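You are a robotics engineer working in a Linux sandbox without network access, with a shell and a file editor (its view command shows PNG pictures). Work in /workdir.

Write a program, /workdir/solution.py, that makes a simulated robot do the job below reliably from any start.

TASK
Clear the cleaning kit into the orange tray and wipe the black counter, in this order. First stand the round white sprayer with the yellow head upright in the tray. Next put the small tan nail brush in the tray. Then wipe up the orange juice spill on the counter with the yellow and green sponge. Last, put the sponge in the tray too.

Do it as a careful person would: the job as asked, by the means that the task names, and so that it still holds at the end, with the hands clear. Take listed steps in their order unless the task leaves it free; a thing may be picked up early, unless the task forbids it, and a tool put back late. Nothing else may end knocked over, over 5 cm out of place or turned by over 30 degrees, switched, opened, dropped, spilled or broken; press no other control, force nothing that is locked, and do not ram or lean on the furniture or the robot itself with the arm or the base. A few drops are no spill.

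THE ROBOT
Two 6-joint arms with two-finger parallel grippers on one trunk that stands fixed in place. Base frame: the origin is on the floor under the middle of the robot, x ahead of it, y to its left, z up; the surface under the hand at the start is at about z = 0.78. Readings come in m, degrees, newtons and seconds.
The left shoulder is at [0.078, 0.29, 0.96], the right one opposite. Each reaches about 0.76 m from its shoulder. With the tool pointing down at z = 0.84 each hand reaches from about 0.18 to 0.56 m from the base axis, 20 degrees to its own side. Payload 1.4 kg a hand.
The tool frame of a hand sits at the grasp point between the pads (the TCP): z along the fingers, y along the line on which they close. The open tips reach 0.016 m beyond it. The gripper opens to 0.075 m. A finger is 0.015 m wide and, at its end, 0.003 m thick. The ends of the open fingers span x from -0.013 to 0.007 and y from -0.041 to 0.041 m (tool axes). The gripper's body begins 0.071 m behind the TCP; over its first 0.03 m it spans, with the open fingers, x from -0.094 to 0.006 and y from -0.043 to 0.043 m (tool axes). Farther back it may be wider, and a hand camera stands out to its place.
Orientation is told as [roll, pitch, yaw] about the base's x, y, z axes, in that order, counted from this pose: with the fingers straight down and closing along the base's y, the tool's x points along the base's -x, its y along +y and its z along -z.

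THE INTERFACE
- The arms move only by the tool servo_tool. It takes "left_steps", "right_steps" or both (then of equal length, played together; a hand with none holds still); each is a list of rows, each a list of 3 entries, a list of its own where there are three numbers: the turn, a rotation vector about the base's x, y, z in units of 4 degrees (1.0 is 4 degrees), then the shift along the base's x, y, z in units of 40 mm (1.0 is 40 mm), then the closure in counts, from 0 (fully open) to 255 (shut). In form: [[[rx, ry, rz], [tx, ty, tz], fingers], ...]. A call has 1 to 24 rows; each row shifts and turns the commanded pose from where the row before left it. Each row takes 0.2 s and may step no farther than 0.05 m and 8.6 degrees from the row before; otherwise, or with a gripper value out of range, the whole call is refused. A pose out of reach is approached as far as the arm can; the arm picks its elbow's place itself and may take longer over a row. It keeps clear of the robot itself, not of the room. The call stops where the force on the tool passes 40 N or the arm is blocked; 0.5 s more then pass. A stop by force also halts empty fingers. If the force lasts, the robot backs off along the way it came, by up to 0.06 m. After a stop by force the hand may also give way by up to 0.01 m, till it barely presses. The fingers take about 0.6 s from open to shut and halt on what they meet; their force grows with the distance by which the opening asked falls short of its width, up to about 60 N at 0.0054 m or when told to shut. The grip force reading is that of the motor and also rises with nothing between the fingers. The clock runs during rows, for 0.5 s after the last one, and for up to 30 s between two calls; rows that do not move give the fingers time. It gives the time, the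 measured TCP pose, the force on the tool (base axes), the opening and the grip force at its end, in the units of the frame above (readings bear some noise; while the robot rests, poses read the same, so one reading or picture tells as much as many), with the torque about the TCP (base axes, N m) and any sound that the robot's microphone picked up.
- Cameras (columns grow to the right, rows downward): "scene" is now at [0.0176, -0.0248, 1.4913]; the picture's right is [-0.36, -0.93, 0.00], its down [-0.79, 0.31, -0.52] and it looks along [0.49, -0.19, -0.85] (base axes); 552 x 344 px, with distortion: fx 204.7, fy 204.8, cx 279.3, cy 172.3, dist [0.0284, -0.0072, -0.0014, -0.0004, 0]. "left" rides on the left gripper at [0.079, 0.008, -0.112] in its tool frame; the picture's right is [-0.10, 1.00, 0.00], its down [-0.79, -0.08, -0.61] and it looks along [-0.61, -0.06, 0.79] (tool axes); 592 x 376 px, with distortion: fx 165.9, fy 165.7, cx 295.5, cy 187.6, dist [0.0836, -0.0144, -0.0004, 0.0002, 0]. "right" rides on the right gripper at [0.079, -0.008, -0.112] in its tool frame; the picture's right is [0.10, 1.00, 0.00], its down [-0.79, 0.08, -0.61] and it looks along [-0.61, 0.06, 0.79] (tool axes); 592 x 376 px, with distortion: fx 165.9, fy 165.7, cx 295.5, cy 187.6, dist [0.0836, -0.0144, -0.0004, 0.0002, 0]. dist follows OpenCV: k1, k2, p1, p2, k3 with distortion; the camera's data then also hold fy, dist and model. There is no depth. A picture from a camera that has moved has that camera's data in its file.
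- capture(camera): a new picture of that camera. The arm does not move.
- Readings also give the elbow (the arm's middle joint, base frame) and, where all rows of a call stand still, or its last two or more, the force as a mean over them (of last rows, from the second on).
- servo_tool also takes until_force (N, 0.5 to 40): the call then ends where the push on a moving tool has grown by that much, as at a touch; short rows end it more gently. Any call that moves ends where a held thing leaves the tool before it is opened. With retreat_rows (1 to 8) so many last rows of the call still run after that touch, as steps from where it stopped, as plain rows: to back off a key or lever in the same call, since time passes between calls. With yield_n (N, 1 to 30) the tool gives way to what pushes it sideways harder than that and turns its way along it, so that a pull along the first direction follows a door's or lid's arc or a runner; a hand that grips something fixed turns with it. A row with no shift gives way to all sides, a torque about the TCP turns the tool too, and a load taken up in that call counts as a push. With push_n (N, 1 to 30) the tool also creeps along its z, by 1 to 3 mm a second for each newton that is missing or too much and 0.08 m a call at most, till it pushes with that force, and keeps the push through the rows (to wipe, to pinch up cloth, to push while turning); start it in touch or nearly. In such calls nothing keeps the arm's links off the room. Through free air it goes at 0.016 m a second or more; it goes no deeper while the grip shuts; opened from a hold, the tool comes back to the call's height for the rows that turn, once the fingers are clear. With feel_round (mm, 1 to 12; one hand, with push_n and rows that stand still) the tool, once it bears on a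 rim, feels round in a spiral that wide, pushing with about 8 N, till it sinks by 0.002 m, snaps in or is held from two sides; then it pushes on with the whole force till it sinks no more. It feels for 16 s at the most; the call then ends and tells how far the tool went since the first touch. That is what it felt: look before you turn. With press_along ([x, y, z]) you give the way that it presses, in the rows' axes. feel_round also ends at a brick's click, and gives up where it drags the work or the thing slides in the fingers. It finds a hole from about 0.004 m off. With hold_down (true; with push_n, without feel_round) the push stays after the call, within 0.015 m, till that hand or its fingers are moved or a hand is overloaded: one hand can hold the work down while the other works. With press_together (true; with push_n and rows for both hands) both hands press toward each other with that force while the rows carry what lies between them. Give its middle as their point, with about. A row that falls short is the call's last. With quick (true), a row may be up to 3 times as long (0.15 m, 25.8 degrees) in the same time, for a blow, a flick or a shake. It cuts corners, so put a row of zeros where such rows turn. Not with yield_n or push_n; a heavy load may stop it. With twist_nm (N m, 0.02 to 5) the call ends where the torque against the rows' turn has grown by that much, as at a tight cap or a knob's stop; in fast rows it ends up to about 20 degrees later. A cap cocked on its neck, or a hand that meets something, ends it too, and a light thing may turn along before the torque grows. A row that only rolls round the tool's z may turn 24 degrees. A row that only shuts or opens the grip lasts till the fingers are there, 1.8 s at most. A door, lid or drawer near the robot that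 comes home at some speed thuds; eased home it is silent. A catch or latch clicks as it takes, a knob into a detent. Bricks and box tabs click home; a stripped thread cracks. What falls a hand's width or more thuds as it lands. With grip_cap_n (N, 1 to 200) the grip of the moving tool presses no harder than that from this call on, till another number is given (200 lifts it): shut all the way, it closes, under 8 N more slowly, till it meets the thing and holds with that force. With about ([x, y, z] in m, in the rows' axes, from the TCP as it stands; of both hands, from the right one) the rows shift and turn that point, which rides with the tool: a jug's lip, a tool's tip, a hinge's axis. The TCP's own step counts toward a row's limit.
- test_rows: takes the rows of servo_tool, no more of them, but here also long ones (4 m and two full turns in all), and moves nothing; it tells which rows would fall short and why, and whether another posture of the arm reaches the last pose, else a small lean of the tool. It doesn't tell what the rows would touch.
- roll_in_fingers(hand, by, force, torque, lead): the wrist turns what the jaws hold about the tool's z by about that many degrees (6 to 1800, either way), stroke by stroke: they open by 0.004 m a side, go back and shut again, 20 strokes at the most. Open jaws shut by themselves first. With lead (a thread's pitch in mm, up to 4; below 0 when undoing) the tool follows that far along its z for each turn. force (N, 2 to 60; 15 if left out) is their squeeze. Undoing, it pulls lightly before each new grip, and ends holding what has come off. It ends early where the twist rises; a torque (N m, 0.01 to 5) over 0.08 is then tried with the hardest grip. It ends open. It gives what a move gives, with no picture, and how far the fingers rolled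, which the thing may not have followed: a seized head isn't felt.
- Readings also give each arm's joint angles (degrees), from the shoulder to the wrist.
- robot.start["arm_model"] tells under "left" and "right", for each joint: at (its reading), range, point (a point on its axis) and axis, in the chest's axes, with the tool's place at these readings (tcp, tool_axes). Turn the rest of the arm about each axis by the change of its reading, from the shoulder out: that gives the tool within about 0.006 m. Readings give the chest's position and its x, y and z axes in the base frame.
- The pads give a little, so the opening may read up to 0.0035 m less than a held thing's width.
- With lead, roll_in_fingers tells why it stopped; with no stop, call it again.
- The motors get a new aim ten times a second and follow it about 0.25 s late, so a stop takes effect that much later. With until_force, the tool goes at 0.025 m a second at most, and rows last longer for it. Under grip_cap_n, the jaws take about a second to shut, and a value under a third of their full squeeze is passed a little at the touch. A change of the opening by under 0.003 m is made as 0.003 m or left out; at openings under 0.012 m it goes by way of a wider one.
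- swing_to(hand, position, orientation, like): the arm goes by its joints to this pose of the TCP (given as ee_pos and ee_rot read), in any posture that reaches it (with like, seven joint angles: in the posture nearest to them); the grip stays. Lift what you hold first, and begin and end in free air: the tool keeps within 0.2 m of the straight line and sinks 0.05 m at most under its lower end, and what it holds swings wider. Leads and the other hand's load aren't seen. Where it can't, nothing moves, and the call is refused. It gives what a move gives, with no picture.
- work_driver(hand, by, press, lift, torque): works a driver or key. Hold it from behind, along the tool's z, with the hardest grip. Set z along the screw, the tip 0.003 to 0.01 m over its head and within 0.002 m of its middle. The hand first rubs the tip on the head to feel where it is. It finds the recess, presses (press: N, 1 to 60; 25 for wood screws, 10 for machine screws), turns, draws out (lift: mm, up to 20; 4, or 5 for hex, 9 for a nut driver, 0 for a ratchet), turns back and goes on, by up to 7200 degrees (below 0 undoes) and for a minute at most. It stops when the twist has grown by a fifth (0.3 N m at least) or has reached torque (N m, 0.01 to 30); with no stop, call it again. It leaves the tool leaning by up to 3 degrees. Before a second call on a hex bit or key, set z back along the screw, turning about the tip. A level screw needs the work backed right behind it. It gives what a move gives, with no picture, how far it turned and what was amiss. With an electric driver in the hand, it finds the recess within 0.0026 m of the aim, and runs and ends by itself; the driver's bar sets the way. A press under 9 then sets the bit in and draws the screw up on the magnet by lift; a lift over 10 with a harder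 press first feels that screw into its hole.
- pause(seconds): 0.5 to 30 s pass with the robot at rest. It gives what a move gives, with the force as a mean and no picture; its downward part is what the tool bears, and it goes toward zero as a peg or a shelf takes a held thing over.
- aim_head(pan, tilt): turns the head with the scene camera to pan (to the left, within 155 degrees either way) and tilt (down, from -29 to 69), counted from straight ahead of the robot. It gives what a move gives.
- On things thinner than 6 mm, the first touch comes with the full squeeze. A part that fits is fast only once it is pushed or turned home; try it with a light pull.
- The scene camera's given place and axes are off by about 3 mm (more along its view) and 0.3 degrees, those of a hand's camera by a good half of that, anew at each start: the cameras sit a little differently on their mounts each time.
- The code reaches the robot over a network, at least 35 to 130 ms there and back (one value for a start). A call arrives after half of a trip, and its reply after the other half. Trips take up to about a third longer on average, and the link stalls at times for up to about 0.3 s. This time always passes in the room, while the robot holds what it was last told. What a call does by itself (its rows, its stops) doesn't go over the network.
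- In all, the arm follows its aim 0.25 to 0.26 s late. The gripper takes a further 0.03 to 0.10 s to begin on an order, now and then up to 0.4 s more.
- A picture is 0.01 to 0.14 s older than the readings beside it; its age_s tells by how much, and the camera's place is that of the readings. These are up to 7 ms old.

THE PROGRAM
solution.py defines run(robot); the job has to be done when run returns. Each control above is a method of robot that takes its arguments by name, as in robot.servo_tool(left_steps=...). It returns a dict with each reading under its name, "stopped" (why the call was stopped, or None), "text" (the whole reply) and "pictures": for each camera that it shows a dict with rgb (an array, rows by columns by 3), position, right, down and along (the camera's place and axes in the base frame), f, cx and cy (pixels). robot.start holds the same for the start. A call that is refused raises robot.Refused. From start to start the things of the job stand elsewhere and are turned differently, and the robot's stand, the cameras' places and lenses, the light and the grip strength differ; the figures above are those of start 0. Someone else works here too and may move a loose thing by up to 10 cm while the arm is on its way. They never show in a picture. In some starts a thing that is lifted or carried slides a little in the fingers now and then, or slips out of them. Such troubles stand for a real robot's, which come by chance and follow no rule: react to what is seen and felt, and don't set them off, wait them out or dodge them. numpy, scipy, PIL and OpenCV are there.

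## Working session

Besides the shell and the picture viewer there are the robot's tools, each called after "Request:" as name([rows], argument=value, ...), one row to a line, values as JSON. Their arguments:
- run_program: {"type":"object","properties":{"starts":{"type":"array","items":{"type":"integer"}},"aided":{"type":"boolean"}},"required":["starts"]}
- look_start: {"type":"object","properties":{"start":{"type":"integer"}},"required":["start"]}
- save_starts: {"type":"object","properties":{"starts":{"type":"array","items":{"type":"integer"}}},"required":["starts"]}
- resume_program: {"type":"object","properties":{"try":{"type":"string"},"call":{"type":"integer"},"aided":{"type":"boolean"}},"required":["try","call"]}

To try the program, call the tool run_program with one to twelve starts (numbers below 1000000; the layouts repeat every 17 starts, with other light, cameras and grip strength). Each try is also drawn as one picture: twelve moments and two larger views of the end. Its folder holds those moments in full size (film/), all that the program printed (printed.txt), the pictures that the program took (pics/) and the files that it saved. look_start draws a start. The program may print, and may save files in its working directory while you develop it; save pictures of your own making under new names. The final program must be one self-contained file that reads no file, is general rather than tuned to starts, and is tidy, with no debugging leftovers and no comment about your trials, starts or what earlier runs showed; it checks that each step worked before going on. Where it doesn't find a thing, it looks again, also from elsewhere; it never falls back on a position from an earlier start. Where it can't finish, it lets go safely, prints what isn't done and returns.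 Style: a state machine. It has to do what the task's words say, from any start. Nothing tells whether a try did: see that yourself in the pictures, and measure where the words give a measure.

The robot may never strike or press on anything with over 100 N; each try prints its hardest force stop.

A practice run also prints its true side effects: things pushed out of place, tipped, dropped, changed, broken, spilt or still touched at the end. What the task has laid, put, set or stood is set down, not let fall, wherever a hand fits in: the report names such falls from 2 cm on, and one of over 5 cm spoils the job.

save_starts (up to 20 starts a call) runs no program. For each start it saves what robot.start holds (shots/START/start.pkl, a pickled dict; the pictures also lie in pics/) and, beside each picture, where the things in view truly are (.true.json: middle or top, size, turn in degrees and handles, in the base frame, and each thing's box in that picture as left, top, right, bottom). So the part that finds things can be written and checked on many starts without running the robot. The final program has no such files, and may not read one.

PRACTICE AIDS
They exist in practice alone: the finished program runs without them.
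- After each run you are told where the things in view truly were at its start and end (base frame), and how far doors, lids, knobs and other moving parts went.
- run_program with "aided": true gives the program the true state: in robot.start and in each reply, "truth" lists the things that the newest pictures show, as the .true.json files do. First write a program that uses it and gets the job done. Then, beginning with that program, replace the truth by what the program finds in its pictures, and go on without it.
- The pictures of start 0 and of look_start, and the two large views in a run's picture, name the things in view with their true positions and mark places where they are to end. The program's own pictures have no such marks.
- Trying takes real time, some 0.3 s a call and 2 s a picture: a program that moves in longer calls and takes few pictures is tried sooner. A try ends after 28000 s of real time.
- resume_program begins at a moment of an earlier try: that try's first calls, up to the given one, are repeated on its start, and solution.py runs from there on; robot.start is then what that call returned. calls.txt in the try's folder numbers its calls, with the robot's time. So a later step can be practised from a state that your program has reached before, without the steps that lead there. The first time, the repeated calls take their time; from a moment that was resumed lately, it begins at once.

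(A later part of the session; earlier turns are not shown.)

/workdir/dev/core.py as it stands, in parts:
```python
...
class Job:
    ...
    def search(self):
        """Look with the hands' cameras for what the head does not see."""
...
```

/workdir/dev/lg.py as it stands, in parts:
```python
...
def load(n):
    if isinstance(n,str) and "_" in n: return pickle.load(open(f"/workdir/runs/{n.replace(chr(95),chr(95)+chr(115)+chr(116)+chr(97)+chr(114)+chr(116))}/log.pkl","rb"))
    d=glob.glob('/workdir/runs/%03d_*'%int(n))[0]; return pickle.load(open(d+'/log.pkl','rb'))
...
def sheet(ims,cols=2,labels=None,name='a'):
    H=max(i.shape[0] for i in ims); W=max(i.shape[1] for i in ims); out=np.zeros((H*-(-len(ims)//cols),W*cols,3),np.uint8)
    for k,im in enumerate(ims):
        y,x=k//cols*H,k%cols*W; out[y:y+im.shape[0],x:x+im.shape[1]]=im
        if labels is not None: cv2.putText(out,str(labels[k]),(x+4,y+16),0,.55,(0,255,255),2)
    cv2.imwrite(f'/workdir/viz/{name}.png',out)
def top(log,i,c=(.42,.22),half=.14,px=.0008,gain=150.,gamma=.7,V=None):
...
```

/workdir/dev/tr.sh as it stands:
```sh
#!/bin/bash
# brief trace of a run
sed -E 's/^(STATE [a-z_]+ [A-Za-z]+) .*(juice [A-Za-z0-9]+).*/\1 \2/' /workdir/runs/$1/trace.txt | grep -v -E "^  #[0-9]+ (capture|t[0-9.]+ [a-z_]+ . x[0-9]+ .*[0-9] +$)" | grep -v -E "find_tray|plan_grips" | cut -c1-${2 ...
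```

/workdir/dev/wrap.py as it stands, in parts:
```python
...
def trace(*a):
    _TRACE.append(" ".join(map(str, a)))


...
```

Request:
run_program(starts=[75011,75012,75013,75014,75028,75029,75030,75031,75045,75046,75047,75048])

```text
start 75011: the program ran to its end; ended at 183 s after 126 calls; force stops 0; side effects: none; picture: runs/034_start75011/film.png
truly, at the start (base frame, m): water sprayer middle [0.36, -0.27, 0.851], turned -90.0 degrees; tray top [0.37, -0.03, 0.784], turned -90.0 degrees; nail brush middle [0.277, 0.25, 0.797], turned 168.0 degrees; sponge middle [0.548, 0.256, 0.796]; red trigger middle [0.36, -0.231, 0.924], turned to -0.0 degrees (shut 0.0, open 20.0); yellow spray head middle [0.36, -0.254, 0.88], turned -90.0 degrees; orange tray middle [0.37, -0.03, 0.809], turned -90.0 degrees; empty soap carton middle [0.556, 0.384, 0.797], turned -104.0 degrees; checked cloth middle [0.578, -0.184, 0.792], its own corners [[0.625, -0.123, 0.781], [0.501, -0.095, 0.781], [0.506, -0.281, 0.781], [0.618, -0.243, 0.781]], 52% lying open; red-striped cloth middle [0.615, 0.015, 0.781], its own corners [[0.504, 0.104, 0.782], [0.515, -0.089, 0.782], [0.725, -0.07, 0.781], [0.712, 0.12, 0.782]], 97% lying open; top counter drawer middle [0.454, 0.365, 0.63], slid to 0.0 (shut 0.0, open 0.42); bathroom cleaner trigger middle [0.743, 0.204, 1.005], turned to -0.0 degrees (shut 0.0, open 20.0); laundry capsule middle [0.541, 0.533, 0.794], turned 4.0 degrees; bathroom cleaner middle [0.755, 0.17, 0.915], turned -70.0 degrees
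truly, at the end (base frame, m): water sprayer middle [0.404, -0.096, 0.855], turned -148.0 degrees; tray top [0.37, -0.03, 0.784], turned -90.0 degrees; nail brush middle [0.419, 0.023, 0.801], turned 91.0 degrees; sponge middle [0.347, 0.008, 0.8]; laundry capsule middle [0.541, 0.533, 0.794], turned 4.0 degrees; laundry capsule middle [0.539, 0.576, 0.794], turned -2.0 degrees; empty soap carton middle [0.556, 0.384, 0.797], turned -104.0 degrees; capsule box middle [0.57, 0.555, 0.8], turned -90.0 degrees; yellow spray head middle [0.418, -0.087, 0.884], turned -148.0 degrees; laundry capsule middle [0.601, 0.534, 0.794], turned -4.0 degrees; laundry capsule middle [0.6, 0.577, 0.794], turned 3.0 degrees
truly, parts that move: red trigger turns from 0 (shut) to 20 (open) degrees: -0 at the start, -0 to -0 on the way, -0 at the end; top counter drawer slides from 0 (shut) to 420 (open) mm: 0 at the start, 0 to 0 on the way, 0 at the end; bathroom cleaner trigger turns from 0 (shut) to 20 (open) degrees: -0 at the start, -0 to -0 on the way, -0 at the end; middle counter drawer slides from 0 (shut) to 420 (open) mm: 0 at the start, 0 to 0 on the way, 0 at the end; left cupboard door turns from 0 (shut) to 100 (open) degrees: 0 at the start, 0 to 0 on the way, 0 at the end
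Done: the counter is wiped and the kit is in the tray.

start 75012: the program ran to its end; ended at 201 s after 130 calls; force stops 0; side effects: none; picture: runs/034_start75012/film.png
truly, at the start (base frame, m): water sprayer middle [0.36, -0.27, 0.851], turned -90.0 degrees; tray top [0.359, 0.0, 0.784], turned -84.0 degrees; nail brush middle [0.296, 0.286, 0.797], turned -122.0 degrees; sponge middle [0.595, 0.177, 0.796]; red trigger middle [0.36, -0.231, 0.924], turned to -0.0 degrees (shut 0.0, open 20.0); yellow spray head middle [0.36, -0.254, 0.88], turned -90.0 degrees; orange tray middle [0.359, 0.0, 0.809], turned -84.0 degrees; empty soap carton middle [0.556, 0.384, 0.797], turned -104.0 degrees; checked cloth middle [0.578, -0.184, 0.792], its own corners [[0.625, -0.123, 0.781], [0.501, -0.095, 0.781], [0.506, -0.281, 0.781], [0.618, -0.243, 0.781]], 52% lying open; top counter drawer middle [0.454, 0.365, 0.63], slid to 0.0 (shut 0.0, open 0.42); laundry capsule middle [0.541, 0.533, 0.794], turned 4.0 degrees; red-striped cloth middle [0.615, 0.015, 0.781], its own corners [[0.504, 0.104, 0.782], [0.515, -0.089, 0.782], [0.725, -0.07, 0.781], [0.712, 0.12, 0.782]], 97% lying open; bathroom cleaner trigger middle [0.743, 0.204, 1.005], turned to -0.0 degrees (shut 0.0, open 20.0); laundry capsule middle [0.539, 0.576, 0.794], turned -2.0 degrees; capsule box middle [0.57, 0.555, 0.8], turned -90.0 degrees
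truly, at the end (base frame, m): water sprayer middle [0.4, -0.062, 0.855], turned -144.0 degrees; tray top [0.359, 0.0, 0.784], turned -84.0 degrees; nail brush middle [0.402, 0.051, 0.801], turned 96.0 degrees; sponge middle [0.333, 0.034, 0.8]; laundry capsule middle [0.541, 0.533, 0.794], turned 4.0 degrees; laundry capsule middle [0.539, 0.576, 0.794], turned -2.0 degrees; empty soap carton middle [0.556, 0.384, 0.797], turned -104.0 degrees; capsule box middle [0.57, 0.555, 0.8], turned -90.0 degrees; laundry capsule middle [0.601, 0.534, 0.794], turned -4.0 degrees; yellow spray head middle [0.413, -0.052, 0.884], turned -144.0 degrees; laundry capsule middle [0.6, 0.577, 0.794], turned 3.0 degrees
truly, parts that move: red trigger turns from 0 (shut) to 20 (open) degrees: -0 at the start, -0 to -0 on the way, -0 at the end; top counter drawer slides from 0 (shut) to 420 (open) mm: 0 at the start, 0 to 0 on the way, 0 at the end; bathroom cleaner trigger turns from 0 (shut) to 20 (open) degrees: -0 at the start, -0 to -0 on the way, -0 at the end; left cupboard door turns from 0 (shut) to 100 (open) degrees: 0 at the start, 0 to 0 on the way, 0 at the end
Done: the counter is wiped and the kit is in the tray.

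start 75013: the program ran to its end; ended at 189 s after 120 calls; force stops 0; side effects: none; picture: runs/034_start75013/film.png
truly, at the start (base frame, m): water sprayer middle [0.36, -0.22, 0.851], turned -90.0 degrees; tray top [0.367, 0.055, 0.784], turned -89.0 degrees; nail brush middle [0.291, 0.315, 0.797], turned 119.0 degrees; sponge middle [0.566, 0.27, 0.796]; red trigger middle [0.36, -0.181, 0.924], turned to -0.0 degrees (shut 0.0, open 20.0); yellow spray head middle [0.36, -0.204, 0.88], turned -90.0 degrees; orange tray middle [0.367, 0.055, 0.809], turned -89.0 degrees; empty soap carton middle [0.556, 0.434, 0.797], turned -104.0 degrees; checked cloth middle [0.578, -0.134, 0.792], its own corners [[0.625, -0.073, 0.781], [0.501, -0.045, 0.781], [0.506, -0.231, 0.781], [0.618, -0.193, 0.781]], 52% lying open; red-striped cloth middle [0.615, 0.065, 0.781], its own corners [[0.504, 0.154, 0.782], [0.515, -0.039, 0.782], [0.725, -0.02, 0.781], [0.712, 0.17, 0.782]], 97% lying open; top counter drawer middle [0.454, 0.415, 0.63], slid to 0.0 (shut 0.0, open 0.42); bathroom cleaner trigger middle [0.743, 0.254, 1.005], turned to -0.0 degrees (shut 0.0, open 20.0)
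truly, at the end (base frame, m): water sprayer middle [0.407, -0.006, 0.855], turned -134.0 degrees; tray top [0.367, 0.055, 0.784], turned -89.0 degrees; nail brush middle [0.325, 0.039, 0.801], turned 91.0 degrees; sponge middle [0.399, 0.1, 0.8]; empty soap carton middle [0.556, 0.434, 0.797], turned -104.0 degrees; laundry capsule middle [0.541, 0.583, 0.794], turned 4.0 degrees; laundry capsule middle [0.539, 0.626, 0.794], turned -2.0 degrees; capsule box middle [0.57, 0.605, 0.8], turned -90.0 degrees; laundry capsule middle [0.601, 0.584, 0.794], turned -4.0 degrees; top counter drawer middle [0.454, 0.415, 0.63], slid to 0.0 (shut 0.0, open 0.42)
truly, parts that move: red trigger turns from 0 (shut) to 20 (open) degrees: -0 at the start, -0 to -0 on the way, -0 at the end; top counter drawer slides from 0 (shut) to 420 (open) mm: 0 at the start, 0 to 0 on the way, 0 at the end; bathroom cleaner trigger turns from 0 (shut) to 20 (open) degrees: -0 at the start, -0 to -0 on the way, -0 at the end; middle counter drawer slides from 0 (shut) to 420 (open) mm: 0 at the start, 0 to 0 on the way, 0 at the end; left cupboard door turns from 0 (shut) to 100 (open) degrees: 0 at the start, 0 to 0 on the way, 0 at the end
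Done: the counter is wiped and the kit is in the tray.

start 75014: the program ran to its end; ended at 200 s after 146 calls; force stops 0; side effects: none; picture: runs/034_start75014/film.png
truly, at the start (base frame, m): water sprayer middle [0.46, -0.27, 0.851], turned -90.0 degrees; tray top [0.47, -0.03, 0.784], turned -90.0 degrees; nail brush middle [0.365, 0.174, 0.797], turned 106.0 degrees; sponge middle [0.707, 0.194, 0.796]; yellow spray head middle [0.46, -0.254, 0.88], turned -90.0 degrees; red trigger middle [0.46, -0.231, 0.924], turned to -0.0 degrees (shut 0.0, open 20.0); orange tray middle [0.47, -0.03, 0.809], turned -90.0 degrees
truly, at the end (base frame, m): water sprayer middle [0.503, -0.096, 0.855], turned -149.0 degrees; tray top [0.47, -0.03, 0.784], turned -90.0 degrees; nail brush middle [0.425, -0.048, 0.801], turned 93.0 degrees; sponge middle [0.5, 0.005, 0.8]
truly, parts that move: red trigger turns from 0 (shut) to 20 (open) degrees: -0 at the start, -0 to -0 on the way, -0 at the end; bathroom cleaner trigger turns from 0 (shut) to 20 (open) degrees: -0 at the start, -0 to -0 on the way, -0 at the end; top counter drawer slides from 0 (shut) to 420 (open) mm: 0 at the start, 0 to 0 on the way, 0 at the end; left cupboard door turns from 0 (shut) to 100 (open) degrees: 0 at the start, 0 to 0 on the way, 0 at the end
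Done: the counter is wiped and the kit is in the tray.

start 75028: the program ran to its end; ended at 173 s after 120 calls; force stops 0; side effects: none; picture: runs/034_start75028/film.png
truly, at the start (base frame, m): water sprayer middle [0.36, -0.27, 0.851], turned -90.0 degrees; tray top [0.37, -0.03, 0.784], turned -90.0 degrees; nail brush middle [0.277, 0.25, 0.797], turned 168.0 degrees; sponge middle [0.548, 0.256, 0.796]; red trigger middle [0.36, -0.231, 0.924], turned to -0.0 degrees (shut 0.0, open 20.0); yellow spray head middle [0.36, -0.254, 0.88], turned -90.0 degrees; orange tray middle [0.37, -0.03, 0.809], turned -90.0 degrees; empty soap carton middle [0.556, 0.384, 0.797], turned -104.0 degrees; checked cloth middle [0.578, -0.184, 0.792], its own corners [[0.625, -0.123, 0.781], [0.501, -0.095, 0.781], [0.506, -0.281, 0.781], [0.618, -0.243, 0.781]], 52% lying open; top counter drawer middle [0.454, 0.365, 0.63], slid to 0.0 (shut 0.0, open 0.42); red-striped cloth middle [0.615, 0.015, 0.781], its own corners [[0.504, 0.104, 0.782], [0.516, -0.089, 0.782], [0.725, -0.07, 0.781], [0.712, 0.12, 0.782]], 97% lying open; laundry capsule middle [0.541, 0.533, 0.794], turned 4.0 degrees; bathroom cleaner trigger middle [0.742, 0.204, 1.005], turned to -0.0 degrees (shut 0.0, open 20.0)
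truly, at the end (base frame, m): water sprayer middle [0.41, -0.089, 0.855], turned -150.0 degrees; tray top [0.37, -0.03, 0.784], turned -90.0 degrees; nail brush middle [0.418, 0.019, 0.801], turned 90.0 degrees; sponge middle [0.349, 0.005, 0.8]; laundry capsule middle [0.541, 0.533, 0.794], turned 4.0 degrees; empty soap carton middle [0.556, 0.384, 0.797], turned -104.0 degrees; laundry capsule middle [0.539, 0.576, 0.794], turned -2.0 degrees; yellow spray head middle [0.424, -0.081, 0.884], turned -150.0 degrees; capsule box middle [0.57, 0.555, 0.8], turned -90.0 degrees; laundry capsule middle [0.601, 0.534, 0.794], turned -4.0 degrees; laundry capsule middle [0.6, 0.577, 0.794], turned 3.0 degrees; red trigger middle [0.444, -0.069, 0.928], turned to -0.0 degrees (shut 0.0, open 20.0)
truly, parts that move: red trigger turns from 0 (shut) to 20 (open) degrees: -0 at the start, -0 to -0 on the way, -0 at the end; top counter drawer slides from 0 (shut) to 420 (open) mm: 0 at the start, 0 to 0 on the way, 0 at the end; bathroom cleaner trigger turns from 0 (shut) to 20 (open) degrees: -0 at the start, -0 to -0 on the way, -0 at the end; middle counter drawer slides from 0 (shut) to 420 (open) mm: 0 at the start, 0 to 0 on the way, 0 at the end; left cupboard door turns from 0 (shut) to 100 (open) degrees: 0 at the start, 0 to 0 on the way, 0 at the end
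Done: the counter is wiped and the kit is in the tray.

start 75029: the program ran to its end; ended at 190 s after 121 calls; force stops 0; side effects: none; picture: runs/034_start75029/film.png
truly, at the start (base frame, m): water sprayer middle [0.36, -0.27, 0.851], turned -90.0 degrees; tray top [0.359, 0.0, 0.784], turned -84.0 degrees; nail brush middle [0.296, 0.286, 0.797], turned -122.0 degrees; sponge middle [0.595, 0.177, 0.796]; red trigger middle [0.36, -0.231, 0.924], turned to -0.0 degrees (shut 0.0, open 20.0); orange tray middle [0.359, 0.0, 0.809], turned -84.0 degrees; yellow spray head middle [0.36, -0.254, 0.88], turned -90.0 degrees; empty soap carton middle [0.556, 0.384, 0.797], turned -104.0 degrees; checked cloth middle [0.578, -0.184, 0.792], its own corners [[0.625, -0.123, 0.781], [0.501, -0.095, 0.781], [0.506, -0.281, 0.781], [0.618, -0.243, 0.781]], 52% lying open; top counter drawer middle [0.454, 0.365, 0.63], slid to 0.0 (shut 0.0, open 0.42); laundry capsule middle [0.541, 0.533, 0.794], turned 4.0 degrees; red-striped cloth middle [0.615, 0.015, 0.781], its own corners [[0.504, 0.104, 0.782], [0.516, -0.089, 0.782], [0.725, -0.07, 0.781], [0.712, 0.12, 0.782]], 97% lying open; bathroom cleaner trigger middle [0.742, 0.204, 1.005], turned to -0.0 degrees (shut 0.0, open 20.0); laundry capsule middle [0.539, 0.576, 0.794], turned -2.0 degrees; capsule box middle [0.57, 0.555, 0.8], turned -90.0 degrees
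truly, at the end (base frame, m): water sprayer middle [0.399, -0.066, 0.855], turned -144.0 degrees; tray top [0.359, 0.0, 0.784], turned -84.0 degrees; nail brush middle [0.399, 0.049, 0.801], turned 95.0 degrees; sponge middle [0.327, 0.016, 0.8]; laundry capsule middle [0.541, 0.533, 0.794], turned 4.0 degrees; laundry capsule middle [0.539, 0.576, 0.794], turned -2.0 degrees; empty soap carton middle [0.556, 0.384, 0.797], turned -104.0 degrees; capsule box middle [0.57, 0.555, 0.8], turned -90.0 degrees; laundry capsule middle [0.601, 0.534, 0.794], turned -4.0 degrees; laundry capsule middle [0.6, 0.577, 0.794], turned 3.0 degrees; yellow spray head middle [0.412, -0.056, 0.884], turned -144.0 degrees
truly, parts that move: red trigger turns from 0 (shut) to 20 (open) degrees: -0 at the start, -0 to -0 on the way, -0 at the end; top counter drawer slides from 0 (shut) to 420 (open) mm: 0 at the start, 0 to 0 on the way, 0 at the end; bathroom cleaner trigger turns from 0 (shut) to 20 (open) degrees: -0 at the start, -0 to -0 on the way, -0 at the end; middle counter drawer slides from 0 (shut) to 420 (open) mm: 0 at the start, 0 to 0 on the way, 0 at the end; left cupboard door turns from 0 (shut) to 100 (open) degrees: 0 at the start, 0 to 0 on the way, 0 at the end
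Done: the counter is wiped and the kit is in the tray.

start 75030: the program ran to its end; ended at 185 s after 121 calls; force stops 0; side effects: none; picture: runs/034_start75030/film.png
truly, at the start (base frame, m): water sprayer middle [0.36, -0.22, 0.851], turned -90.0 degrees; tray top [0.367, 0.055, 0.784], turned -89.0 degrees; nail brush middle [0.291, 0.315, 0.797], turned 119.0 degrees; sponge middle [0.566, 0.27, 0.796]; yellow spray head middle [0.36, -0.204, 0.88], turned -90.0 degrees; red trigger middle [0.36, -0.181, 0.924], turned to -0.0 degrees (shut 0.0, open 20.0); orange tray middle [0.367, 0.055, 0.809], turned -89.0 degrees; empty soap carton middle [0.556, 0.434, 0.797], turned -104.0 degrees; top counter drawer middle [0.454, 0.415, 0.63], slid to 0.0 (shut 0.0, open 0.42); checked cloth middle [0.578, -0.134, 0.792], its own corners [[0.625, -0.073, 0.781], [0.501, -0.045, 0.781], [0.506, -0.231, 0.781], [0.618, -0.193, 0.781]], 52% lying open; red-striped cloth middle [0.615, 0.065, 0.781], its own corners [[0.504, 0.154, 0.782], [0.516, -0.039, 0.782], [0.725, -0.02, 0.781], [0.712, 0.17, 0.782]], 97% lying open; laundry capsule middle [0.541, 0.583, 0.794], turned 4.0 degrees
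truly, at the end (base frame, m): water sprayer middle [0.402, -0.015, 0.855], turned -131.0 degrees; tray top [0.367, 0.055, 0.784], turned -89.0 degrees; nail brush middle [0.407, 0.101, 0.801], turned 107.0 degrees; sponge middle [0.338, 0.076, 0.8]; empty soap carton middle [0.556, 0.434, 0.797], turned -104.0 degrees; laundry capsule middle [0.541, 0.583, 0.794], turned 4.0 degrees; laundry capsule middle [0.539, 0.626, 0.794], turned -2.0 degrees; capsule box middle [0.57, 0.605, 0.8], turned -90.0 degrees; laundry capsule middle [0.601, 0.584, 0.794], turned -4.0 degrees
truly, parts that move: red trigger turns from 0 (shut) to 20 (open) degrees: -0 at the start, -0 to -0 on the way, -0 at the end; top counter drawer slides from 0 (shut) to 420 (open) mm: 0 at the start, 0 to 0 on the way, 0 at the end; bathroom cleaner trigger turns from 0 (shut) to 20 (open) degrees: -0 at the start, -0 to -0 on the way, -0 at the end; middle counter drawer slides from 0 (shut) to 420 (open) mm: 0 at the start, 0 to 0 on the way, 0 at the end; left cupboard door turns from 0 (shut) to 100 (open) degrees: 0 at the start, 0 to 0 on the way, 0 at the end
Done: the counter is wiped and the kit is in the tray.

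start 75031: the program ran to its end; ended at 301 s after 177 calls; force stops 0; side effects: nailbrush tipped; nailbrush on the floor; nailbrush was dropped, not set down; sponge was laid on the spill, not wiped over it; picture: runs/034_start75031/film.png
truly, at the start (base frame, m): water sprayer middle [0.46, -0.27, 0.851], turned -90.0 degrees; tray top [0.47, -0.03, 0.784], turned -90.0 degrees; nail brush middle [0.365, 0.174, 0.797], turned 106.0 degrees; sponge middle [0.707, 0.194, 0.796]; yellow spray head middle [0.46, -0.254, 0.88], turned -90.0 degrees; red trigger middle [0.46, -0.231, 0.924], turned to -0.0 degrees (shut 0.0, open 20.0); orange tray middle [0.47, -0.03, 0.809], turned -90.0 degrees
truly, at the end (base frame, m): water sprayer middle [0.502, -0.096, 0.855], turned -149.0 degrees; tray top [0.47, -0.03, 0.784], turned -90.0 degrees; sponge middle [0.707, 0.194, 0.796]
truly, parts that move: red trigger turns from 0 (shut) to 20 (open) degrees: -0 at the start, -0 to -0 on the way, -0 at the end; bathroom cleaner trigger turns from 0 (shut) to 20 (open) degrees: -0 at the start, -0 to -0 on the way, -0 at the end; top counter drawer slides from 0 (shut) to 420 (open) mm: 0 at the start, 0 to 0 on the way, 0 at the end
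Setback in stow: stopped in row 5 (left hand): the held thing left the tool; the commanded pose is now the measured one
Not done: put the nail brush in the tray; wipe up the juice; put the sponge in the tray

start 75045: the program ran to its end; ended at 174 s after 124 calls; force stops 0; side effects: none; picture: runs/034_start75045/film.png
truly, at the start (base frame, m): water sprayer middle [0.36, -0.27, 0.851], turned -90.0 degrees; tray top [0.37, -0.03, 0.784], turned -90.0 degrees; nail brush middle [0.277, 0.25, 0.797], turned 168.0 degrees; sponge middle [0.548, 0.256, 0.796]; red trigger middle [0.36, -0.231, 0.924], turned to -0.0 degrees (shut 0.0, open 20.0); orange tray middle [0.37, -0.03, 0.809], turned -90.0 degrees; yellow spray head middle [0.36, -0.254, 0.88], turned -90.0 degrees; checked cloth middle [0.578, -0.184, 0.792], its own corners [[0.625, -0.123, 0.781], [0.501, -0.095, 0.781], [0.506, -0.281, 0.781], [0.618, -0.243, 0.781]], 52% lying open; red-striped cloth middle [0.615, 0.015, 0.781], its own corners [[0.504, 0.104, 0.782], [0.515, -0.089, 0.782], [0.725, -0.07, 0.781], [0.712, 0.12, 0.782]], 97% lying open; empty soap carton middle [0.556, 0.384, 0.797], turned -104.0 degrees
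truly, at the end (base frame, m): water sprayer middle [0.402, -0.093, 0.855], turned -149.0 degrees; tray top [0.37, -0.03, 0.784], turned -90.0 degrees; nail brush middle [0.417, 0.023, 0.801], turned 90.0 degrees; sponge middle [0.348, 0.011, 0.8]; laundry capsule middle [0.541, 0.533, 0.794], turned 4.0 degrees; laundry capsule middle [0.539, 0.576, 0.794], turned -2.0 degrees; empty soap carton middle [0.556, 0.384, 0.797], turned -104.0 degrees; yellow spray head middle [0.416, -0.085, 0.884], turned -149.0 degrees; capsule box middle [0.57, 0.555, 0.8], turned -90.0 degrees; laundry capsule middle [0.601, 0.534, 0.794], turned -4.0 degrees; red trigger middle [0.435, -0.073, 0.928], turned to -0.0 degrees (shut 0.0, open 20.0); laundry capsule middle [0.6, 0.577, 0.794], turned 3.0 degrees
truly, parts that move: red trigger turns from 0 (shut) to 20 (open) degrees: -0 at the start, -0 to -0 on the way, -0 at the end; bathroom cleaner trigger turns from 0 (shut) to 20 (open) degrees: -0 at the start, -0 to -0 on the way, -0 at the end; top counter drawer slides from 0 (shut) to 420 (open) mm: 0 at the start, 0 to 0 on the way, 0 at the end; middle counter drawer slides from 0 (shut) to 420 (open) mm: 0 at the start, 0 to 0 on the way, 0 at the end; left cupboard door turns from 0 (shut) to 100 (open) degrees: 0 at the start, 0 to 0 on the way, 0 at the end
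Done: the counter is wiped and the kit is in the tray.

start 75046: the program ran to its end; ended at 195 s after 125 calls; force stops 0; side effects: none; picture: runs/034_start75046/film.png
truly, at the start (base frame, m): water sprayer middle [0.36, -0.27, 0.851], turned -90.0 degrees; tray top [0.359, 0.0, 0.784], turned -84.0 degrees; nail brush middle [0.296, 0.286, 0.797], turned -122.0 degrees; sponge middle [0.595, 0.177, 0.796]; red trigger middle [0.36, -0.231, 0.924], turned to -0.0 degrees (shut 0.0, open 20.0); yellow spray head middle [0.36, -0.254, 0.88], turned -90.0 degrees; orange tray middle [0.359, 0.0, 0.809], turned -84.0 degrees; empty soap carton middle [0.556, 0.384, 0.797], turned -104.0 degrees; checked cloth middle [0.578, -0.184, 0.792], its own corners [[0.625, -0.123, 0.781], [0.501, -0.095, 0.781], [0.506, -0.281, 0.781], [0.618, -0.243, 0.781]], 52% lying open; red-striped cloth middle [0.615, 0.015, 0.781], its own corners [[0.504, 0.104, 0.782], [0.515, -0.089, 0.782], [0.725, -0.07, 0.781], [0.712, 0.12, 0.782]], 97% lying open; bathroom cleaner trigger middle [0.743, 0.204, 1.005], turned to -0.0 degrees (shut 0.0, open 20.0); top counter drawer middle [0.454, 0.365, 0.63], slid to 0.0 (shut 0.0, open 0.42); laundry capsule middle [0.541, 0.533, 0.794], turned 4.0 degrees; bathroom cleaner middle [0.755, 0.17, 0.915], turned -70.0 degrees
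truly, at the end (base frame, m): water sprayer middle [0.4, -0.059, 0.855], turned -145.0 degrees; tray top [0.359, 0.0, 0.784], turned -84.0 degrees; nail brush middle [0.401, 0.054, 0.801], turned 95.0 degrees; sponge middle [0.332, 0.041, 0.8]; laundry capsule middle [0.541, 0.533, 0.794], turned 4.0 degrees; empty soap carton middle [0.556, 0.384, 0.797], turned -104.0 degrees; laundry capsule middle [0.539, 0.576, 0.794], turned -2.0 degrees; capsule box middle [0.57, 0.555, 0.8], turned -90.0 degrees; laundry capsule middle [0.601, 0.534, 0.794], turned -4.0 degrees; laundry capsule middle [0.6, 0.577, 0.794], turned 3.0 degrees
truly, parts that move: red trigger turns from 0 (shut) to 20 (open) degrees: -0 at the start, -0 to -0 on the way, -0 at the end; bathroom cleaner trigger turns from 0 (shut) to 20 (open) degrees: -0 at the start, -0 to -0 on the way, -0 at the end; top counter drawer slides from 0 (shut) to 420 (open) mm: 0 at the start, 0 to 0 on the way, 0 at the end; middle counter drawer slides from 0 (shut) to 420 (open) mm: 0 at the start, 0 to 0 on the way, 0 at the end; left cupboard door turns from 0 (shut) to 100 (open) degrees: 0 at the start, 0 to 0 on the way, 0 at the end
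Done: the counter is wiped and the kit is in the tray.

start 75047: the program ran to its end; ended at 177 s after 121 calls; force stops 0; side effects: none; picture: runs/034_start75047/film.png
truly, at the start (base frame, m): water sprayer middle [0.36, -0.22, 0.851], turned -90.0 degrees; tray top [0.367, 0.055, 0.784], turned -89.0 degrees; nail brush middle [0.291, 0.315, 0.797], turned 119.0 degrees; sponge middle [0.566, 0.27, 0.796]; yellow spray head middle [0.36, -0.204, 0.88], turned -90.0 degrees; red trigger middle [0.36, -0.181, 0.924], turned to -0.0 degrees (shut 0.0, open 20.0); empty soap carton middle [0.556, 0.434, 0.797], turned -104.0 degrees; orange tray middle [0.367, 0.055, 0.809], turned -89.0 degrees; laundry capsule middle [0.541, 0.583, 0.794], turned 4.0 degrees; top counter drawer middle [0.454, 0.415, 0.63], slid to 0.0 (shut 0.0, open 0.42); laundry capsule middle [0.539, 0.626, 0.794], turned -2.0 degrees; capsule box middle [0.57, 0.605, 0.8], turned -90.0 degrees; bathroom cleaner trigger middle [0.742, 0.254, 1.005], turned to -0.0 degrees (shut 0.0, open 20.0); checked cloth middle [0.578, -0.134, 0.792], its own corners [[0.625, -0.073, 0.781], [0.501, -0.045, 0.781], [0.506, -0.231, 0.781], [0.618, -0.193, 0.781]], 52% lying open; laundry capsule middle [0.6, 0.627, 0.794], turned 3.0 degrees
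truly, at the end (base frame, m): water sprayer middle [0.402, -0.009, 0.855], turned -133.0 degrees; tray top [0.367, 0.055, 0.784], turned -89.0 degrees; nail brush middle [0.316, 0.028, 0.801], turned 91.0 degrees; sponge middle [0.393, 0.124, 0.8]; empty soap carton middle [0.556, 0.434, 0.797], turned -104.0 degrees; laundry capsule middle [0.541, 0.583, 0.794], turned 4.0 degrees; laundry capsule middle [0.539, 0.626, 0.794], turned -2.0 degrees; capsule box middle [0.57, 0.605, 0.8], turned -90.0 degrees; laundry capsule middle [0.601, 0.584, 0.794], turned -4.0 degrees
truly, parts that move: red trigger turns from 0 (shut) to 20 (open) degrees: -0 at the start, -0 to -0 on the way, -0 at the end; top counter drawer slides from 0 (shut) to 420 (open) mm: 0 at the start, 0 to 0 on the way, 0 at the end; bathroom cleaner trigger turns from 0 (shut) to 20 (open) degrees: -0 at the start, -0 to -0 on the way, -0 at the end; middle counter drawer slides from 0 (shut) to 420 (open) mm: 0 at the start, 0 to 0 on the way, 0 at the end; left cupboard door turns from 0 (shut) to 100 (open) degrees: 0 at the start, 0 to 0 on the way, 0 at the end
Done: the counter is wiped and the kit is in the tray.

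start 75048: the program ran to its end; ended at 239 s after 166 calls; force stops 0; side effects: none; picture: runs/034_start75048/film.png
truly, at the start (base frame, m): water sprayer middle [0.46, -0.27, 0.851], turned -90.0 degrees; tray top [0.47, -0.03, 0.784], turned -90.0 degrees; nail brush middle [0.365, 0.174, 0.797], turned 106.0 degrees; sponge middle [0.707, 0.194, 0.796]; yellow spray head middle [0.46, -0.254, 0.88], turned -90.0 degrees; red trigger middle [0.46, -0.231, 0.924], turned to -0.0 degrees (shut 0.0, open 20.0); orange tray middle [0.47, -0.03, 0.809], turned -90.0 degrees; empty soap carton middle [0.656, 0.384, 0.797], turned -104.0 degrees
truly, at the end (base frame, m): water sprayer middle [0.504, -0.097, 0.855], turned -149.0 degrees; tray top [0.47, -0.03, 0.784], turned -90.0 degrees; nail brush middle [0.434, -0.015, 0.801], turned 105.0 degrees; sponge middle [0.502, 0.012, 0.8]
truly, parts that move: red trigger turns from 0 (shut) to 20 (open) degrees: -0 at the start, -0 to -0 on the way, -0 at the end; bathroom cleaner trigger turns from 0 (shut) to 20 (open) degrees: -0 at the start, -0 to -0 on the way, -0 at the end; top counter drawer slides from 0 (shut) to 420 (open) mm: 0 at the start, 0 to 0 on the way, 0 at the end; left cupboard door turns from 0 (shut) to 100 (open) degrees: 0 at the start, 0 to 0 on the way, 0 at the end
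Setback in grasp: the sprayer is not in the hand
Done: the counter is wiped and the kit is in the tray.
```

```bash
cd /workdir && bash dev/tr.sh 034_start75031 200 | sed -n '/STATE calibrate Brush/,/STATE search/p' | head -50; grep -n "STATE stow Brush" -A8 runs/034_start75031/trace.txt | cut -c1-260; python3 dev/t40.py 034
```

```text
STATE calibrate Brush juice 536
    calibrate (np.True_, array([-0.1316, -0.1284,  0.0066, -1.0774,  1.2738, -4.9659]), array([-0.004 , -0.0075, -0.0061]))
STATE reach Brush juice 536
    look_closely Brush(0.366 0.178 0.777 y106 t0)
STATE grasp Brush juice 536
  #51 t70.7 servo l x3  [0.355, 0.1952, 0.8451] [-3.7, -20.2, -67.8] [-0.3, 1.6, 2.0] 0.0622 0.1   err -1.3 -1.0 -0.2
    look_closely Brush(0.365 0.176 0.777 y106 t0)
  #53 t72.6 servo l x1  [0.3568, 0.1928, 0.8371] [-3.7, -20.1, -68.2] [-2.5, -0.5, 2.4] 0.0622 0.1   err -0.0 0.8 0.4
  #54 t73.4 servo l x1  [0.3565, 0.19, 0.8295] [-3.7, -20.1, -68.3] [-2.1, 2.2, 2.2] 0.0622 0.0   err 0.1 -0.3 0.6
  #55 t74.2 servo l x1  [0.3574, 0.187, 0.8224] [-3.7, -20.2, -68.4] [-1.4, 1.1, 2.9] 0.0622 0.1   err -0.5 -0.2 0.4
  #56 t75.0 servo l x1  [0.3578, 0.1856, 0.8153] [-3.8, -20.0, -68.0] [0.8, 0.5, 2.1] 0.0622 0.0   err 0.5 -0.2 -0.2
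  #57 t75.7 servo l x1  [0.3586, 0.1824, 0.8083] [-3.4, -20.5, -68.2] [-2.0, 1.5, 1.9] 0.0622 0.1   err -0.3 -0.3 -0.5
  #60 t79.2 servo l x4  [0.3578, 0.1828, 0.8314] [-3.7, -20.0, -68.1] [0.7, 0.4, -2.5] 0.0352 56.1   err 0.0 0.1 -0.2
STATE stow Brush juice 536
    plan_spot (0.433 -0.010 0.784 y105 t0)
  #62 t83.6 servo l x13  [0.3791, 0.1552, 0.9124] [-3.3, -20.4, -68.3] [0.7, 0.3, -0.6] 0.0 39.9 stopped in row 5 (left hand): the held thing left the tool; the commanded pose is now the measured one 
SETBACK stopped in row 5 (left hand): the held thing left the tool; the commanded pose is now the measured one
STATE recover Brush juice 536
  #64 t87.2 servo l x6  [0.371, 0.179, 0.9776] [-3.4, -20.2, -68.5] [0.6, -0.5, -1.6] 0.0477 0.1   err 1.1 -1.0 0.1
STATE survey Brush juice 536
STATE search Brush juice 562
96:STATE stow Brush {'Tray': '(0.473 -0.030 0.780 y90 t0)', 'Sprayer': '(0.511 -0.097 0.784 y33 t0)', 'Sponge': '(0.709 0.195 0.780 y12 t0)', 'Brush': '(0.365 0.176 0.780 y106 t0)'} juice 536 cpu 6.8
97-    plan_spot (0.433 -0.010 0.784 y105 t0)
98-  #62 t83.6 servo l x13  [0.3791, 0.1552, 0.9124] [-3.3, -20.4, -68.3] [0.7, 0.3, -0.6] 0.0 39.9 stopped in row 5 (left hand): the held thing left the tool; the commanded pose is now the measured one ['heard: thud', 'stopped in row 5 (left hand): the held t
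99-SETBACK stopped in row 5 (left hand): the held thing left the tool; the commanded pose is now the measured one
100-STATE recover Brush {'Tray': '(0.473 -0.030 0.780 y90 t0)', 'Sprayer': '(0.511 -0.097 0.784 y33 t0)', 'Sponge': '(0.709 0.195 0.780 y12 t0)', 'Brush': '(0.365 0.176 0.780 y106 t0)'} juice 536 cpu 9.3
101-  #63 t85.4 servo l x4  [0.3792, 0.1554, 0.9124] [-3.3, -20.4, -68.3] [0.6, -0.4, -0.4] 0.0477 0.1  
102-  #64 t87.2 servo l x6  [0.371, 0.179, 0.9776] [-3.4, -20.2, -68.5] [0.6, -0.5, -1.6] 0.0477 0.1   err 1.1 -1.0 0.1
103-STATE survey Brush {'Tray': '(0.473 -0.030 0.780 y90 t0)', 'Sprayer': '(0.511 -0.097 0.784 y33 t0)', 'Sponge': '(0.709 0.195 0.780 y12 t0)'} juice 536 cpu 9.3
104-  #65 t92.6 servo l x24  [0.2567, 0.4566, 1.0349] [-2.3, -10.8, 45.0] [0.8, 0.8, -0.1] 0.0477 0.0  
034_start75011 Spr   3  -3 y  5 | Bru   6  -2 y  1 | Spo   3  -6 y  2 2/4 1/1 0/0 0/0 wipes 1 aside 0 nudge 0 cling 0 left 2
034_start75012 Spr   6  -3 y  0 | Bru   5  -2 y -1 | Spo   4  -6 y -2 1/2 0/1 0/0 0/0 wipes 1 aside 0 nudge 0 cling 0 left 0
034_start75013 Spr   6   2 y -1 | Bru  10  -1 y -1 | Spo  10  -4 y -1 1/2 1/2 4/16 4/16 wipes 1 aside 0 nudge 0 cling 0 left 2
034_start75014 Spr   5  -2 y  0 | Bru   9 -13 y  3 | Spo   6  -3 y  0 1/1 1/2 0/0 0/1 wipes 1 aside 1 nudge 0 cling 0 left 0
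034_start75028 Spr  11   4 y  1 | Bru   6  -7 y  0 | Spo   5  -9 y  0 1/2 1/0 0/1 0/0 wipes 1 aside 0 nudge 0 cling 0 left 2
034_start75029 Spr   3  -7 y -2 | Bru   3   0 y -2 | Spo   1  -5 y -1 1/2 0/1 0/1 0/1 wipes 1 aside 0 nudge 0 cling 0 left 2
034_start75030 Spr   4  -7 y  5 | Bru   5  -4 y -1 | Spo   3  -7 y -2 1/2 1/2 1/2 0/0 wipes 1 aside 0 nudge 0 cling 0 left 2
034_start75031 Spr   3  -2 y  3 | Bru -68 186 y  1 1/1 1/1 1/2 0/0 wipes 0 aside 0 nudge 0 cling 0 left 3
034_start75045 Spr   1  -1 y  2 | Bru   5   3 y -1 | Spo   4  -3 y -2 0/3 0/1 0/2 0/1 wipes 1 aside 0 nudge 0 cling 0 left 0
034_start75046 Spr   5   0 y -1 | Bru   5   1 y -1 | Spo   4  -5 y -2 1/2 1/1 0/1 0/0 wipes 1 aside 0 nudge 0 cling 0 left 0
034_start75047 Spr   5   0 y  1 | Bru   1  -6 y  0 | Spo   8   5 y  0 1/1 1/1 0/0 0/1 wipes 1 aside 0 nudge 0 cling 0 left 4
034_start75048 Spr   5  -3 y -5 | Bru   7  -5 y -1 | Spo   3  -8 y  2 1/2 0/2 0/1 0/0 wipes 1 aside 1 nudge 0 cling 0 left 0
```

View /workdir/runs/034_start75031/film.png

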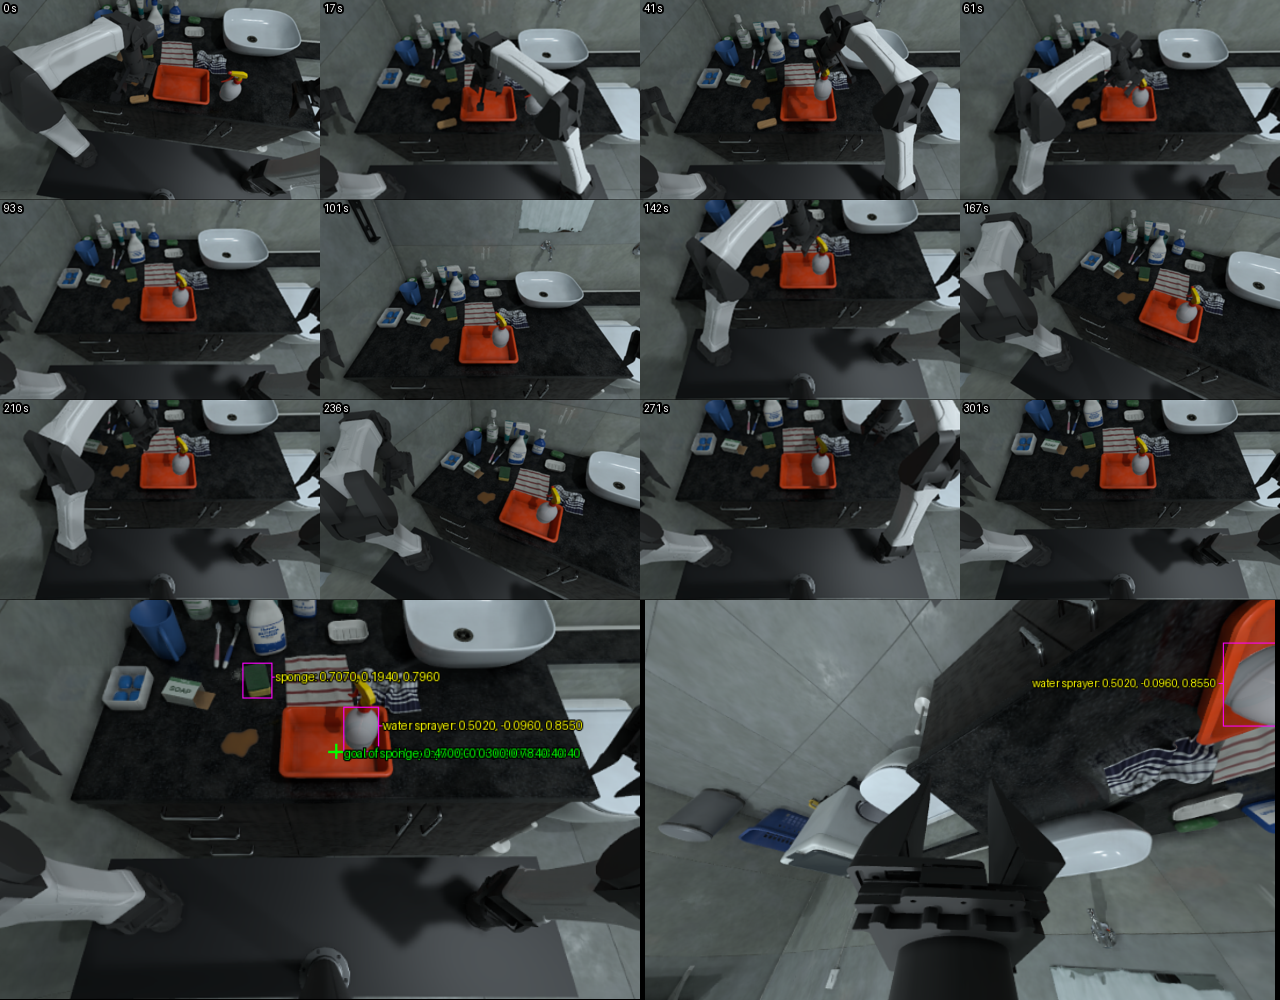

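```bash
cd /workdir && cat > dev/t55.py <<'E'
import sys,glob,re,os
for d in sorted(glob.glob('/workdir/runs/0[2-9]*_*')):
    if not os.path.exists(d+'/trace.txt'): continue
    L=open(d+'/trace.txt').read().split('\n')
    for k,l in enumerate(L):
        if l.startswith('SETBACK') and ('left the tool' in l or 'not in the hand' in l):
            st=[x for x in L[:k] if x.startswith('STATE')][-1]; shape=st.split()[2]
            rec=[x for x in L[k:] if x.startswith('STATE')]
            p0=re.search(r"'%s': '(\(.*?\))"%shape,rec[0]); ch=[x for x in rec if x.startswith('STATE choose')][:1]
            p1=ch and re.search(r"'(%s\w*)': '(\(.*?\))"%shape[:5],ch[0])
            sv=[x for x in L[:k] if ' servo ' in x]
            f=lambda x: re.sub(r'; the commanded.*?(\[.heard: \w+|$).*',r'\1',x)[:170]
            print(os.path.basename(d),st.split()[1],shape,p0 and p0[1],'->',p1 and p1[1]+p1[2]); print('   ',f(sv[-2])); print('   ',f(sv[-1]))
E
python3 dev/t55.py; python3 - <<'E'
import pickle
log=pickle.load(open('/workdir/runs/034_start75031/log.pkl','rb'))
print(log[62][2]['text'][:700]); 
import numpy as np
r=np.array([x[1] for x in log[62][1]['left_steps']])*40; print(np.cumsum(r,0).round(0))
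E
```

```text
021_start11011 stow Brush (0.306 0.185 0.780 y68 t0) -> []
      #60 t78.5 servo l x4  [0.3118, 0.1873, 0.8333] [0.9, -21.2, -109.5] [0.1, -0.2, -3.1] 0.0351 58.7   err 0.3 -1.2 -0.0
      #62 t83.2 servo l x13  [0.331, 0.1611, 0.9098] [0.9, -20.5, -106.1] [0.8, 0.4, -0.4] 0.0 44.9 stopped in row 5 (left hand): the held thing left the tool
021_start12012 stow Brush (0.362 0.182 0.780 y105 t0) -> []
      #60 t80.5 servo l x4  [0.356, 0.1801, 0.8302] [-4.4, -19.6, -68.6] [-0.5, 0.0, -2.5] 0.0352 56.2   err 1.1 -1.6 -0.3
      #62 t84.2 servo l x13  [0.3878, 0.1377, 0.9115] [-4.4, -19.7, -68.8] [0.4, -0.3, -0.7] 0.0 41.6 stopped in row 6 (left hand): the held thing left the tool
021_start3003 stow Brush (0.329 0.242 0.780 y11 t0) -> []
      #61 t84.5 servo l x4  [0.3231, 0.2512, 0.8245] [1.0, -14.7, 13.9] [-0.7, -1.7, -3.4] 0.0353 52.1   err -0.8 0.5 -0.5
      #63 t88.7 servo l x18  [0.3464, 0.2352, 0.8705] [0.8, -13.3, 4.4] [-0.4, -0.3, 0.0] 0.0 34.4 stopped in row 5 (left hand): the held thing left the tool
024_start3003 stow Brush (0.416 0.310 0.780 y138 t0) -> []
      #146 t267.8 servo l x4  [0.408, 0.3141, 0.825] [-5.7, -16.1, -36.8] [0.5, 0.7, -3.7] 0.0353 51.6  ['stops so far: 1, the hardest at 44 N'] err 1.9 0.1 0.6
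      #148 t272.0 servo l x14  [0.4551, 0.2507, 0.892] [-5.8, -16.6, -50.1] [0.0, 0.9, -0.1] 0.0 38.1 stopped in row 6 (left hand): the held thing left the tool
027_start31009 stow Sprayer (0.457 -0.213 0.780 y91 t0) -> []
      #27 t35.9 servo r x4  [0.4606, -0.2145, 0.9877] [-1.9, -30.6, 92.7] [-5.2, -0.6, 0.0] 0.0146 55.8   err 0.9 1.4 2.4
      #29 t38.2 servo r x16  [0.4649, -0.2167, 1.0448] [-2.7, -29.5, 75.1] [-0.8, -0.3, 0.1] 0.0 40.9 stopped in row 4 (right hand): the held thing left the tool
029_start41 stow Sprayer (0.352 -0.277 0.780 y90 t0) -> Sprayer(0.352 -0.282 0.780 y77 t0)
      #28 t43.1 servo r x4  [0.3535, -0.2741, 0.9834] [-5.5, -31.2, 92.7] [-0.6, -0.7, -5.8] 0.0197 51.7   err 1.4 4.1 2.7
      #30 t45.9 servo r x19  [0.356, -0.2746, 1.0468] [-6.1, -32.2, 77.6] [0.4, -0.3, -0.3] 0.0 40.2 stopped in row 4 (right hand): the held thing left the tool
031_start42004 set_aside Sprayer (0.359 -0.281 0.780 y90 t0) -> Sprayer(0.358 -0.279 0.780 y72 t0)
      #28 t42.5 servo r x4  [0.3641, -0.2669, 0.9775] [-3.6, -28.8, 94.2] [3.5, -0.4, -3.2] 0.0192 50.3   err 1.6 0.6 3.4
      #30 t45.6 servo r x4  [0.3635, -0.2775, 0.9955] [-5.1, -31.0, 80.4] [1.1, -0.5, -1.0] 0.0 39.6 stopped in row 4 (right hand): the held thing left the tool
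032_start53003 grasp Brush (0.274 0.203 0.780 y66 t0) -> Brush(0.280 0.205 0.780 y68 t0)
      #70 t104.0 servo l x6  [0.2769, 0.2053, 0.808] [-0.8, -20.6, -112.7] [-0.7, 1.5, 2.1] 0.0353 49.7  
      #71 t105.6 servo l x4  [0.2786, 0.2045, 0.8341] [-0.2, -20.6, -112.9] [1.0, -0.9, -2.4] 0.0 18.5 stopped in row 4 (left hand): the held thing left the tool
032_start53007 grasp Brush (0.360 0.313 0.780 y108 t0) -> Brush(0.369 0.320 0.780 y105 t0)
      #59 t81.8 servo l x6  [0.3524, 0.3243, 0.8076] [3.2, -20.5, -75.0] [-0.9, -0.5, 1.7] 0.0351 55.2  
      #60 t83.6 servo l x4  [0.3562, 0.325, 0.8362] [4.1, -20.5, -75.3] [-3.0, -0.7, -0.6] 0.0 39.8 stopped in row 4 (left hand): the held thing left the tool
034_start75031 stow Brush (0.365 0.176 0.780 y106 t0) -> []
      #60 t79.2 servo l x4  [0.3578, 0.1828, 0.8314] [-3.7, -20.0, -68.1] [0.7, 0.4, -2.5] 0.0352 56.1   err 0.0 0.1 -0.2
      #62 t83.6 servo l x13  [0.3791, 0.1552, 0.9124] [-3.3, -20.4, -68.3] [0.7, 0.3, -0.6] 0.0 39.9 stopped in row 5 (left hand): the held thing left the tool['heard: thud
034_start75048 grasp Sprayer (0.463 -0.274 0.780 y91 t0) -> Sprayer(0.457 -0.277 0.780 y84 t0)
      #25 t35.2 servo r x6  [0.4604, -0.2681, 0.9544] [-4.2, -30.5, 90.4] [3.7, -0.7, 0.8] 0.02 56.2  
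      #26 t36.7 servo r x4  [0.4594, -0.2694, 0.9744] [-3.0, -30.3, 89.9] [-2.6, 0.0, -1.7] 0.022 0.3   err 3.6 0.9 3.5
time_s: 83.6
left_ee_pos: [0.3791, 0.1552, 0.9124]
left_ee_rot: [-3.3, -20.4, -68.3]
left_wrist_force: [0.7, 0.3, -0.6]
left_wrist_torque: [0.01, 0.01, -0.01]
left_opening: 0.0
left_grip_force: 39.9
left_joint angles: [21.4, 14.3, 0.0, 103.2, 50.7, 73.0, -45.8]
left_elbow: [0.1391, 0.2692, 1.216]
right_ee_pos: [0.2418, -0.461, 1.0354]
right_ee_rot: [0.7, -13.3, -36.8]
right_wrist_force: [0.0, -0.1, 0.0]
right_wrist_torque: [-0.02, 0.01, -0.05]
right_opening: 0.0496
right_grip_force: 0.0
right_joint angles: [-41.9, -7.6, 0.0, 98.1, 76.3, 88.1, -5.0]
right_elbow: [0.0493, -0.2898, 1.2219]
left joints allow a turn about the tool's z of: [70.0, -170.0]
chest position: [0.0001, -0.0001, 0.9599]
c
[[   2.   -1.   24.]
 [   2.   -1.   49.]
 [  -1.    0.   74.]
 [  13.  -19.   72.]
 [  27.  -40.   75.]
 [  38.  -62.   76.]
 [  48.  -86.   76.]
 [  56. -110.   75.]
 [  61. -134.   73.]
 [  65. -159.   70.]
 [  65. -184.   66.]
 [  65. -184.   51.]
 [  65. -184.   51.]]
```

```bash
cd /workdir && for r in 021_start11011 021_start12012 021_start3003 024_start3003 027_start31009; do echo $r; grep -A400 "SETBACK stopped.*left the tool" runs/$r/trace.txt | grep "^STATE" | sed -n 3p | cut -c1-230; done; cat > dev/t56.py <<'E'
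import sys; sys.path.insert(0,'/workdir/dev')
from lg import *
ims=[]
for r in ('034_75031','034_75011','033_64000'):
    log=load(r); i=next(i for i,e in enumerate(log) if e[0]=='capture' and e[1]['camera']=='scene')
    ims.append(top(log,i,(.4,.15),.3,.0014,gain=70.))
sheet(ims,3)
E
python3 dev/t56.py
```

```text
021_start11011
STATE reach Brush {'Tray': '(0.413 -0.029 0.780 y90 t0)', 'Sprayer': '(0.448 -0.095 0.784 y25 t0)', 'Brush': '(0.293 0.198 0.780 y34 t0)', 'Sponge': '(0.577 0.180 0.780 y177 t0)'} juice None cpu 9.5
021_start12012
STATE reach Brush {'Tray': '(0.471 -0.024 0.780 y90 t0)', 'Sprayer': '(0.498 -0.086 0.784 y24 t0)', 'Brush': '(0.360 0.189 0.780 y117 t0)', 'Sponge': '(0.706 0.200 0.780 y14 t0)'} juice None cpu 7.4
021_start3003
STATE reach Brush {'Tray': '(0.422 -0.036 0.780 y90 t0)', 'Sprayer': '(0.459 -0.105 0.784 y27 t0)', 'Sponge': '(0.566 0.167 0.780 y0 t0)', 'Brush': '(0.329 0.286 0.780 y13 t0)'} juice None cpu 8.9
024_start3003
027_start31009
STATE reach Sprayer {'Tray': '(0.438 0.011 0.780 y80 t0)', 'Sprayer': '(0.457 -0.215 0.780 y82 t0)', 'Brush': '(0.353 0.326 0.780 y108 t0)', 'Sponge': '(0.617 0.265 0.780 y164 t0)'} juice None cpu 2.3
```

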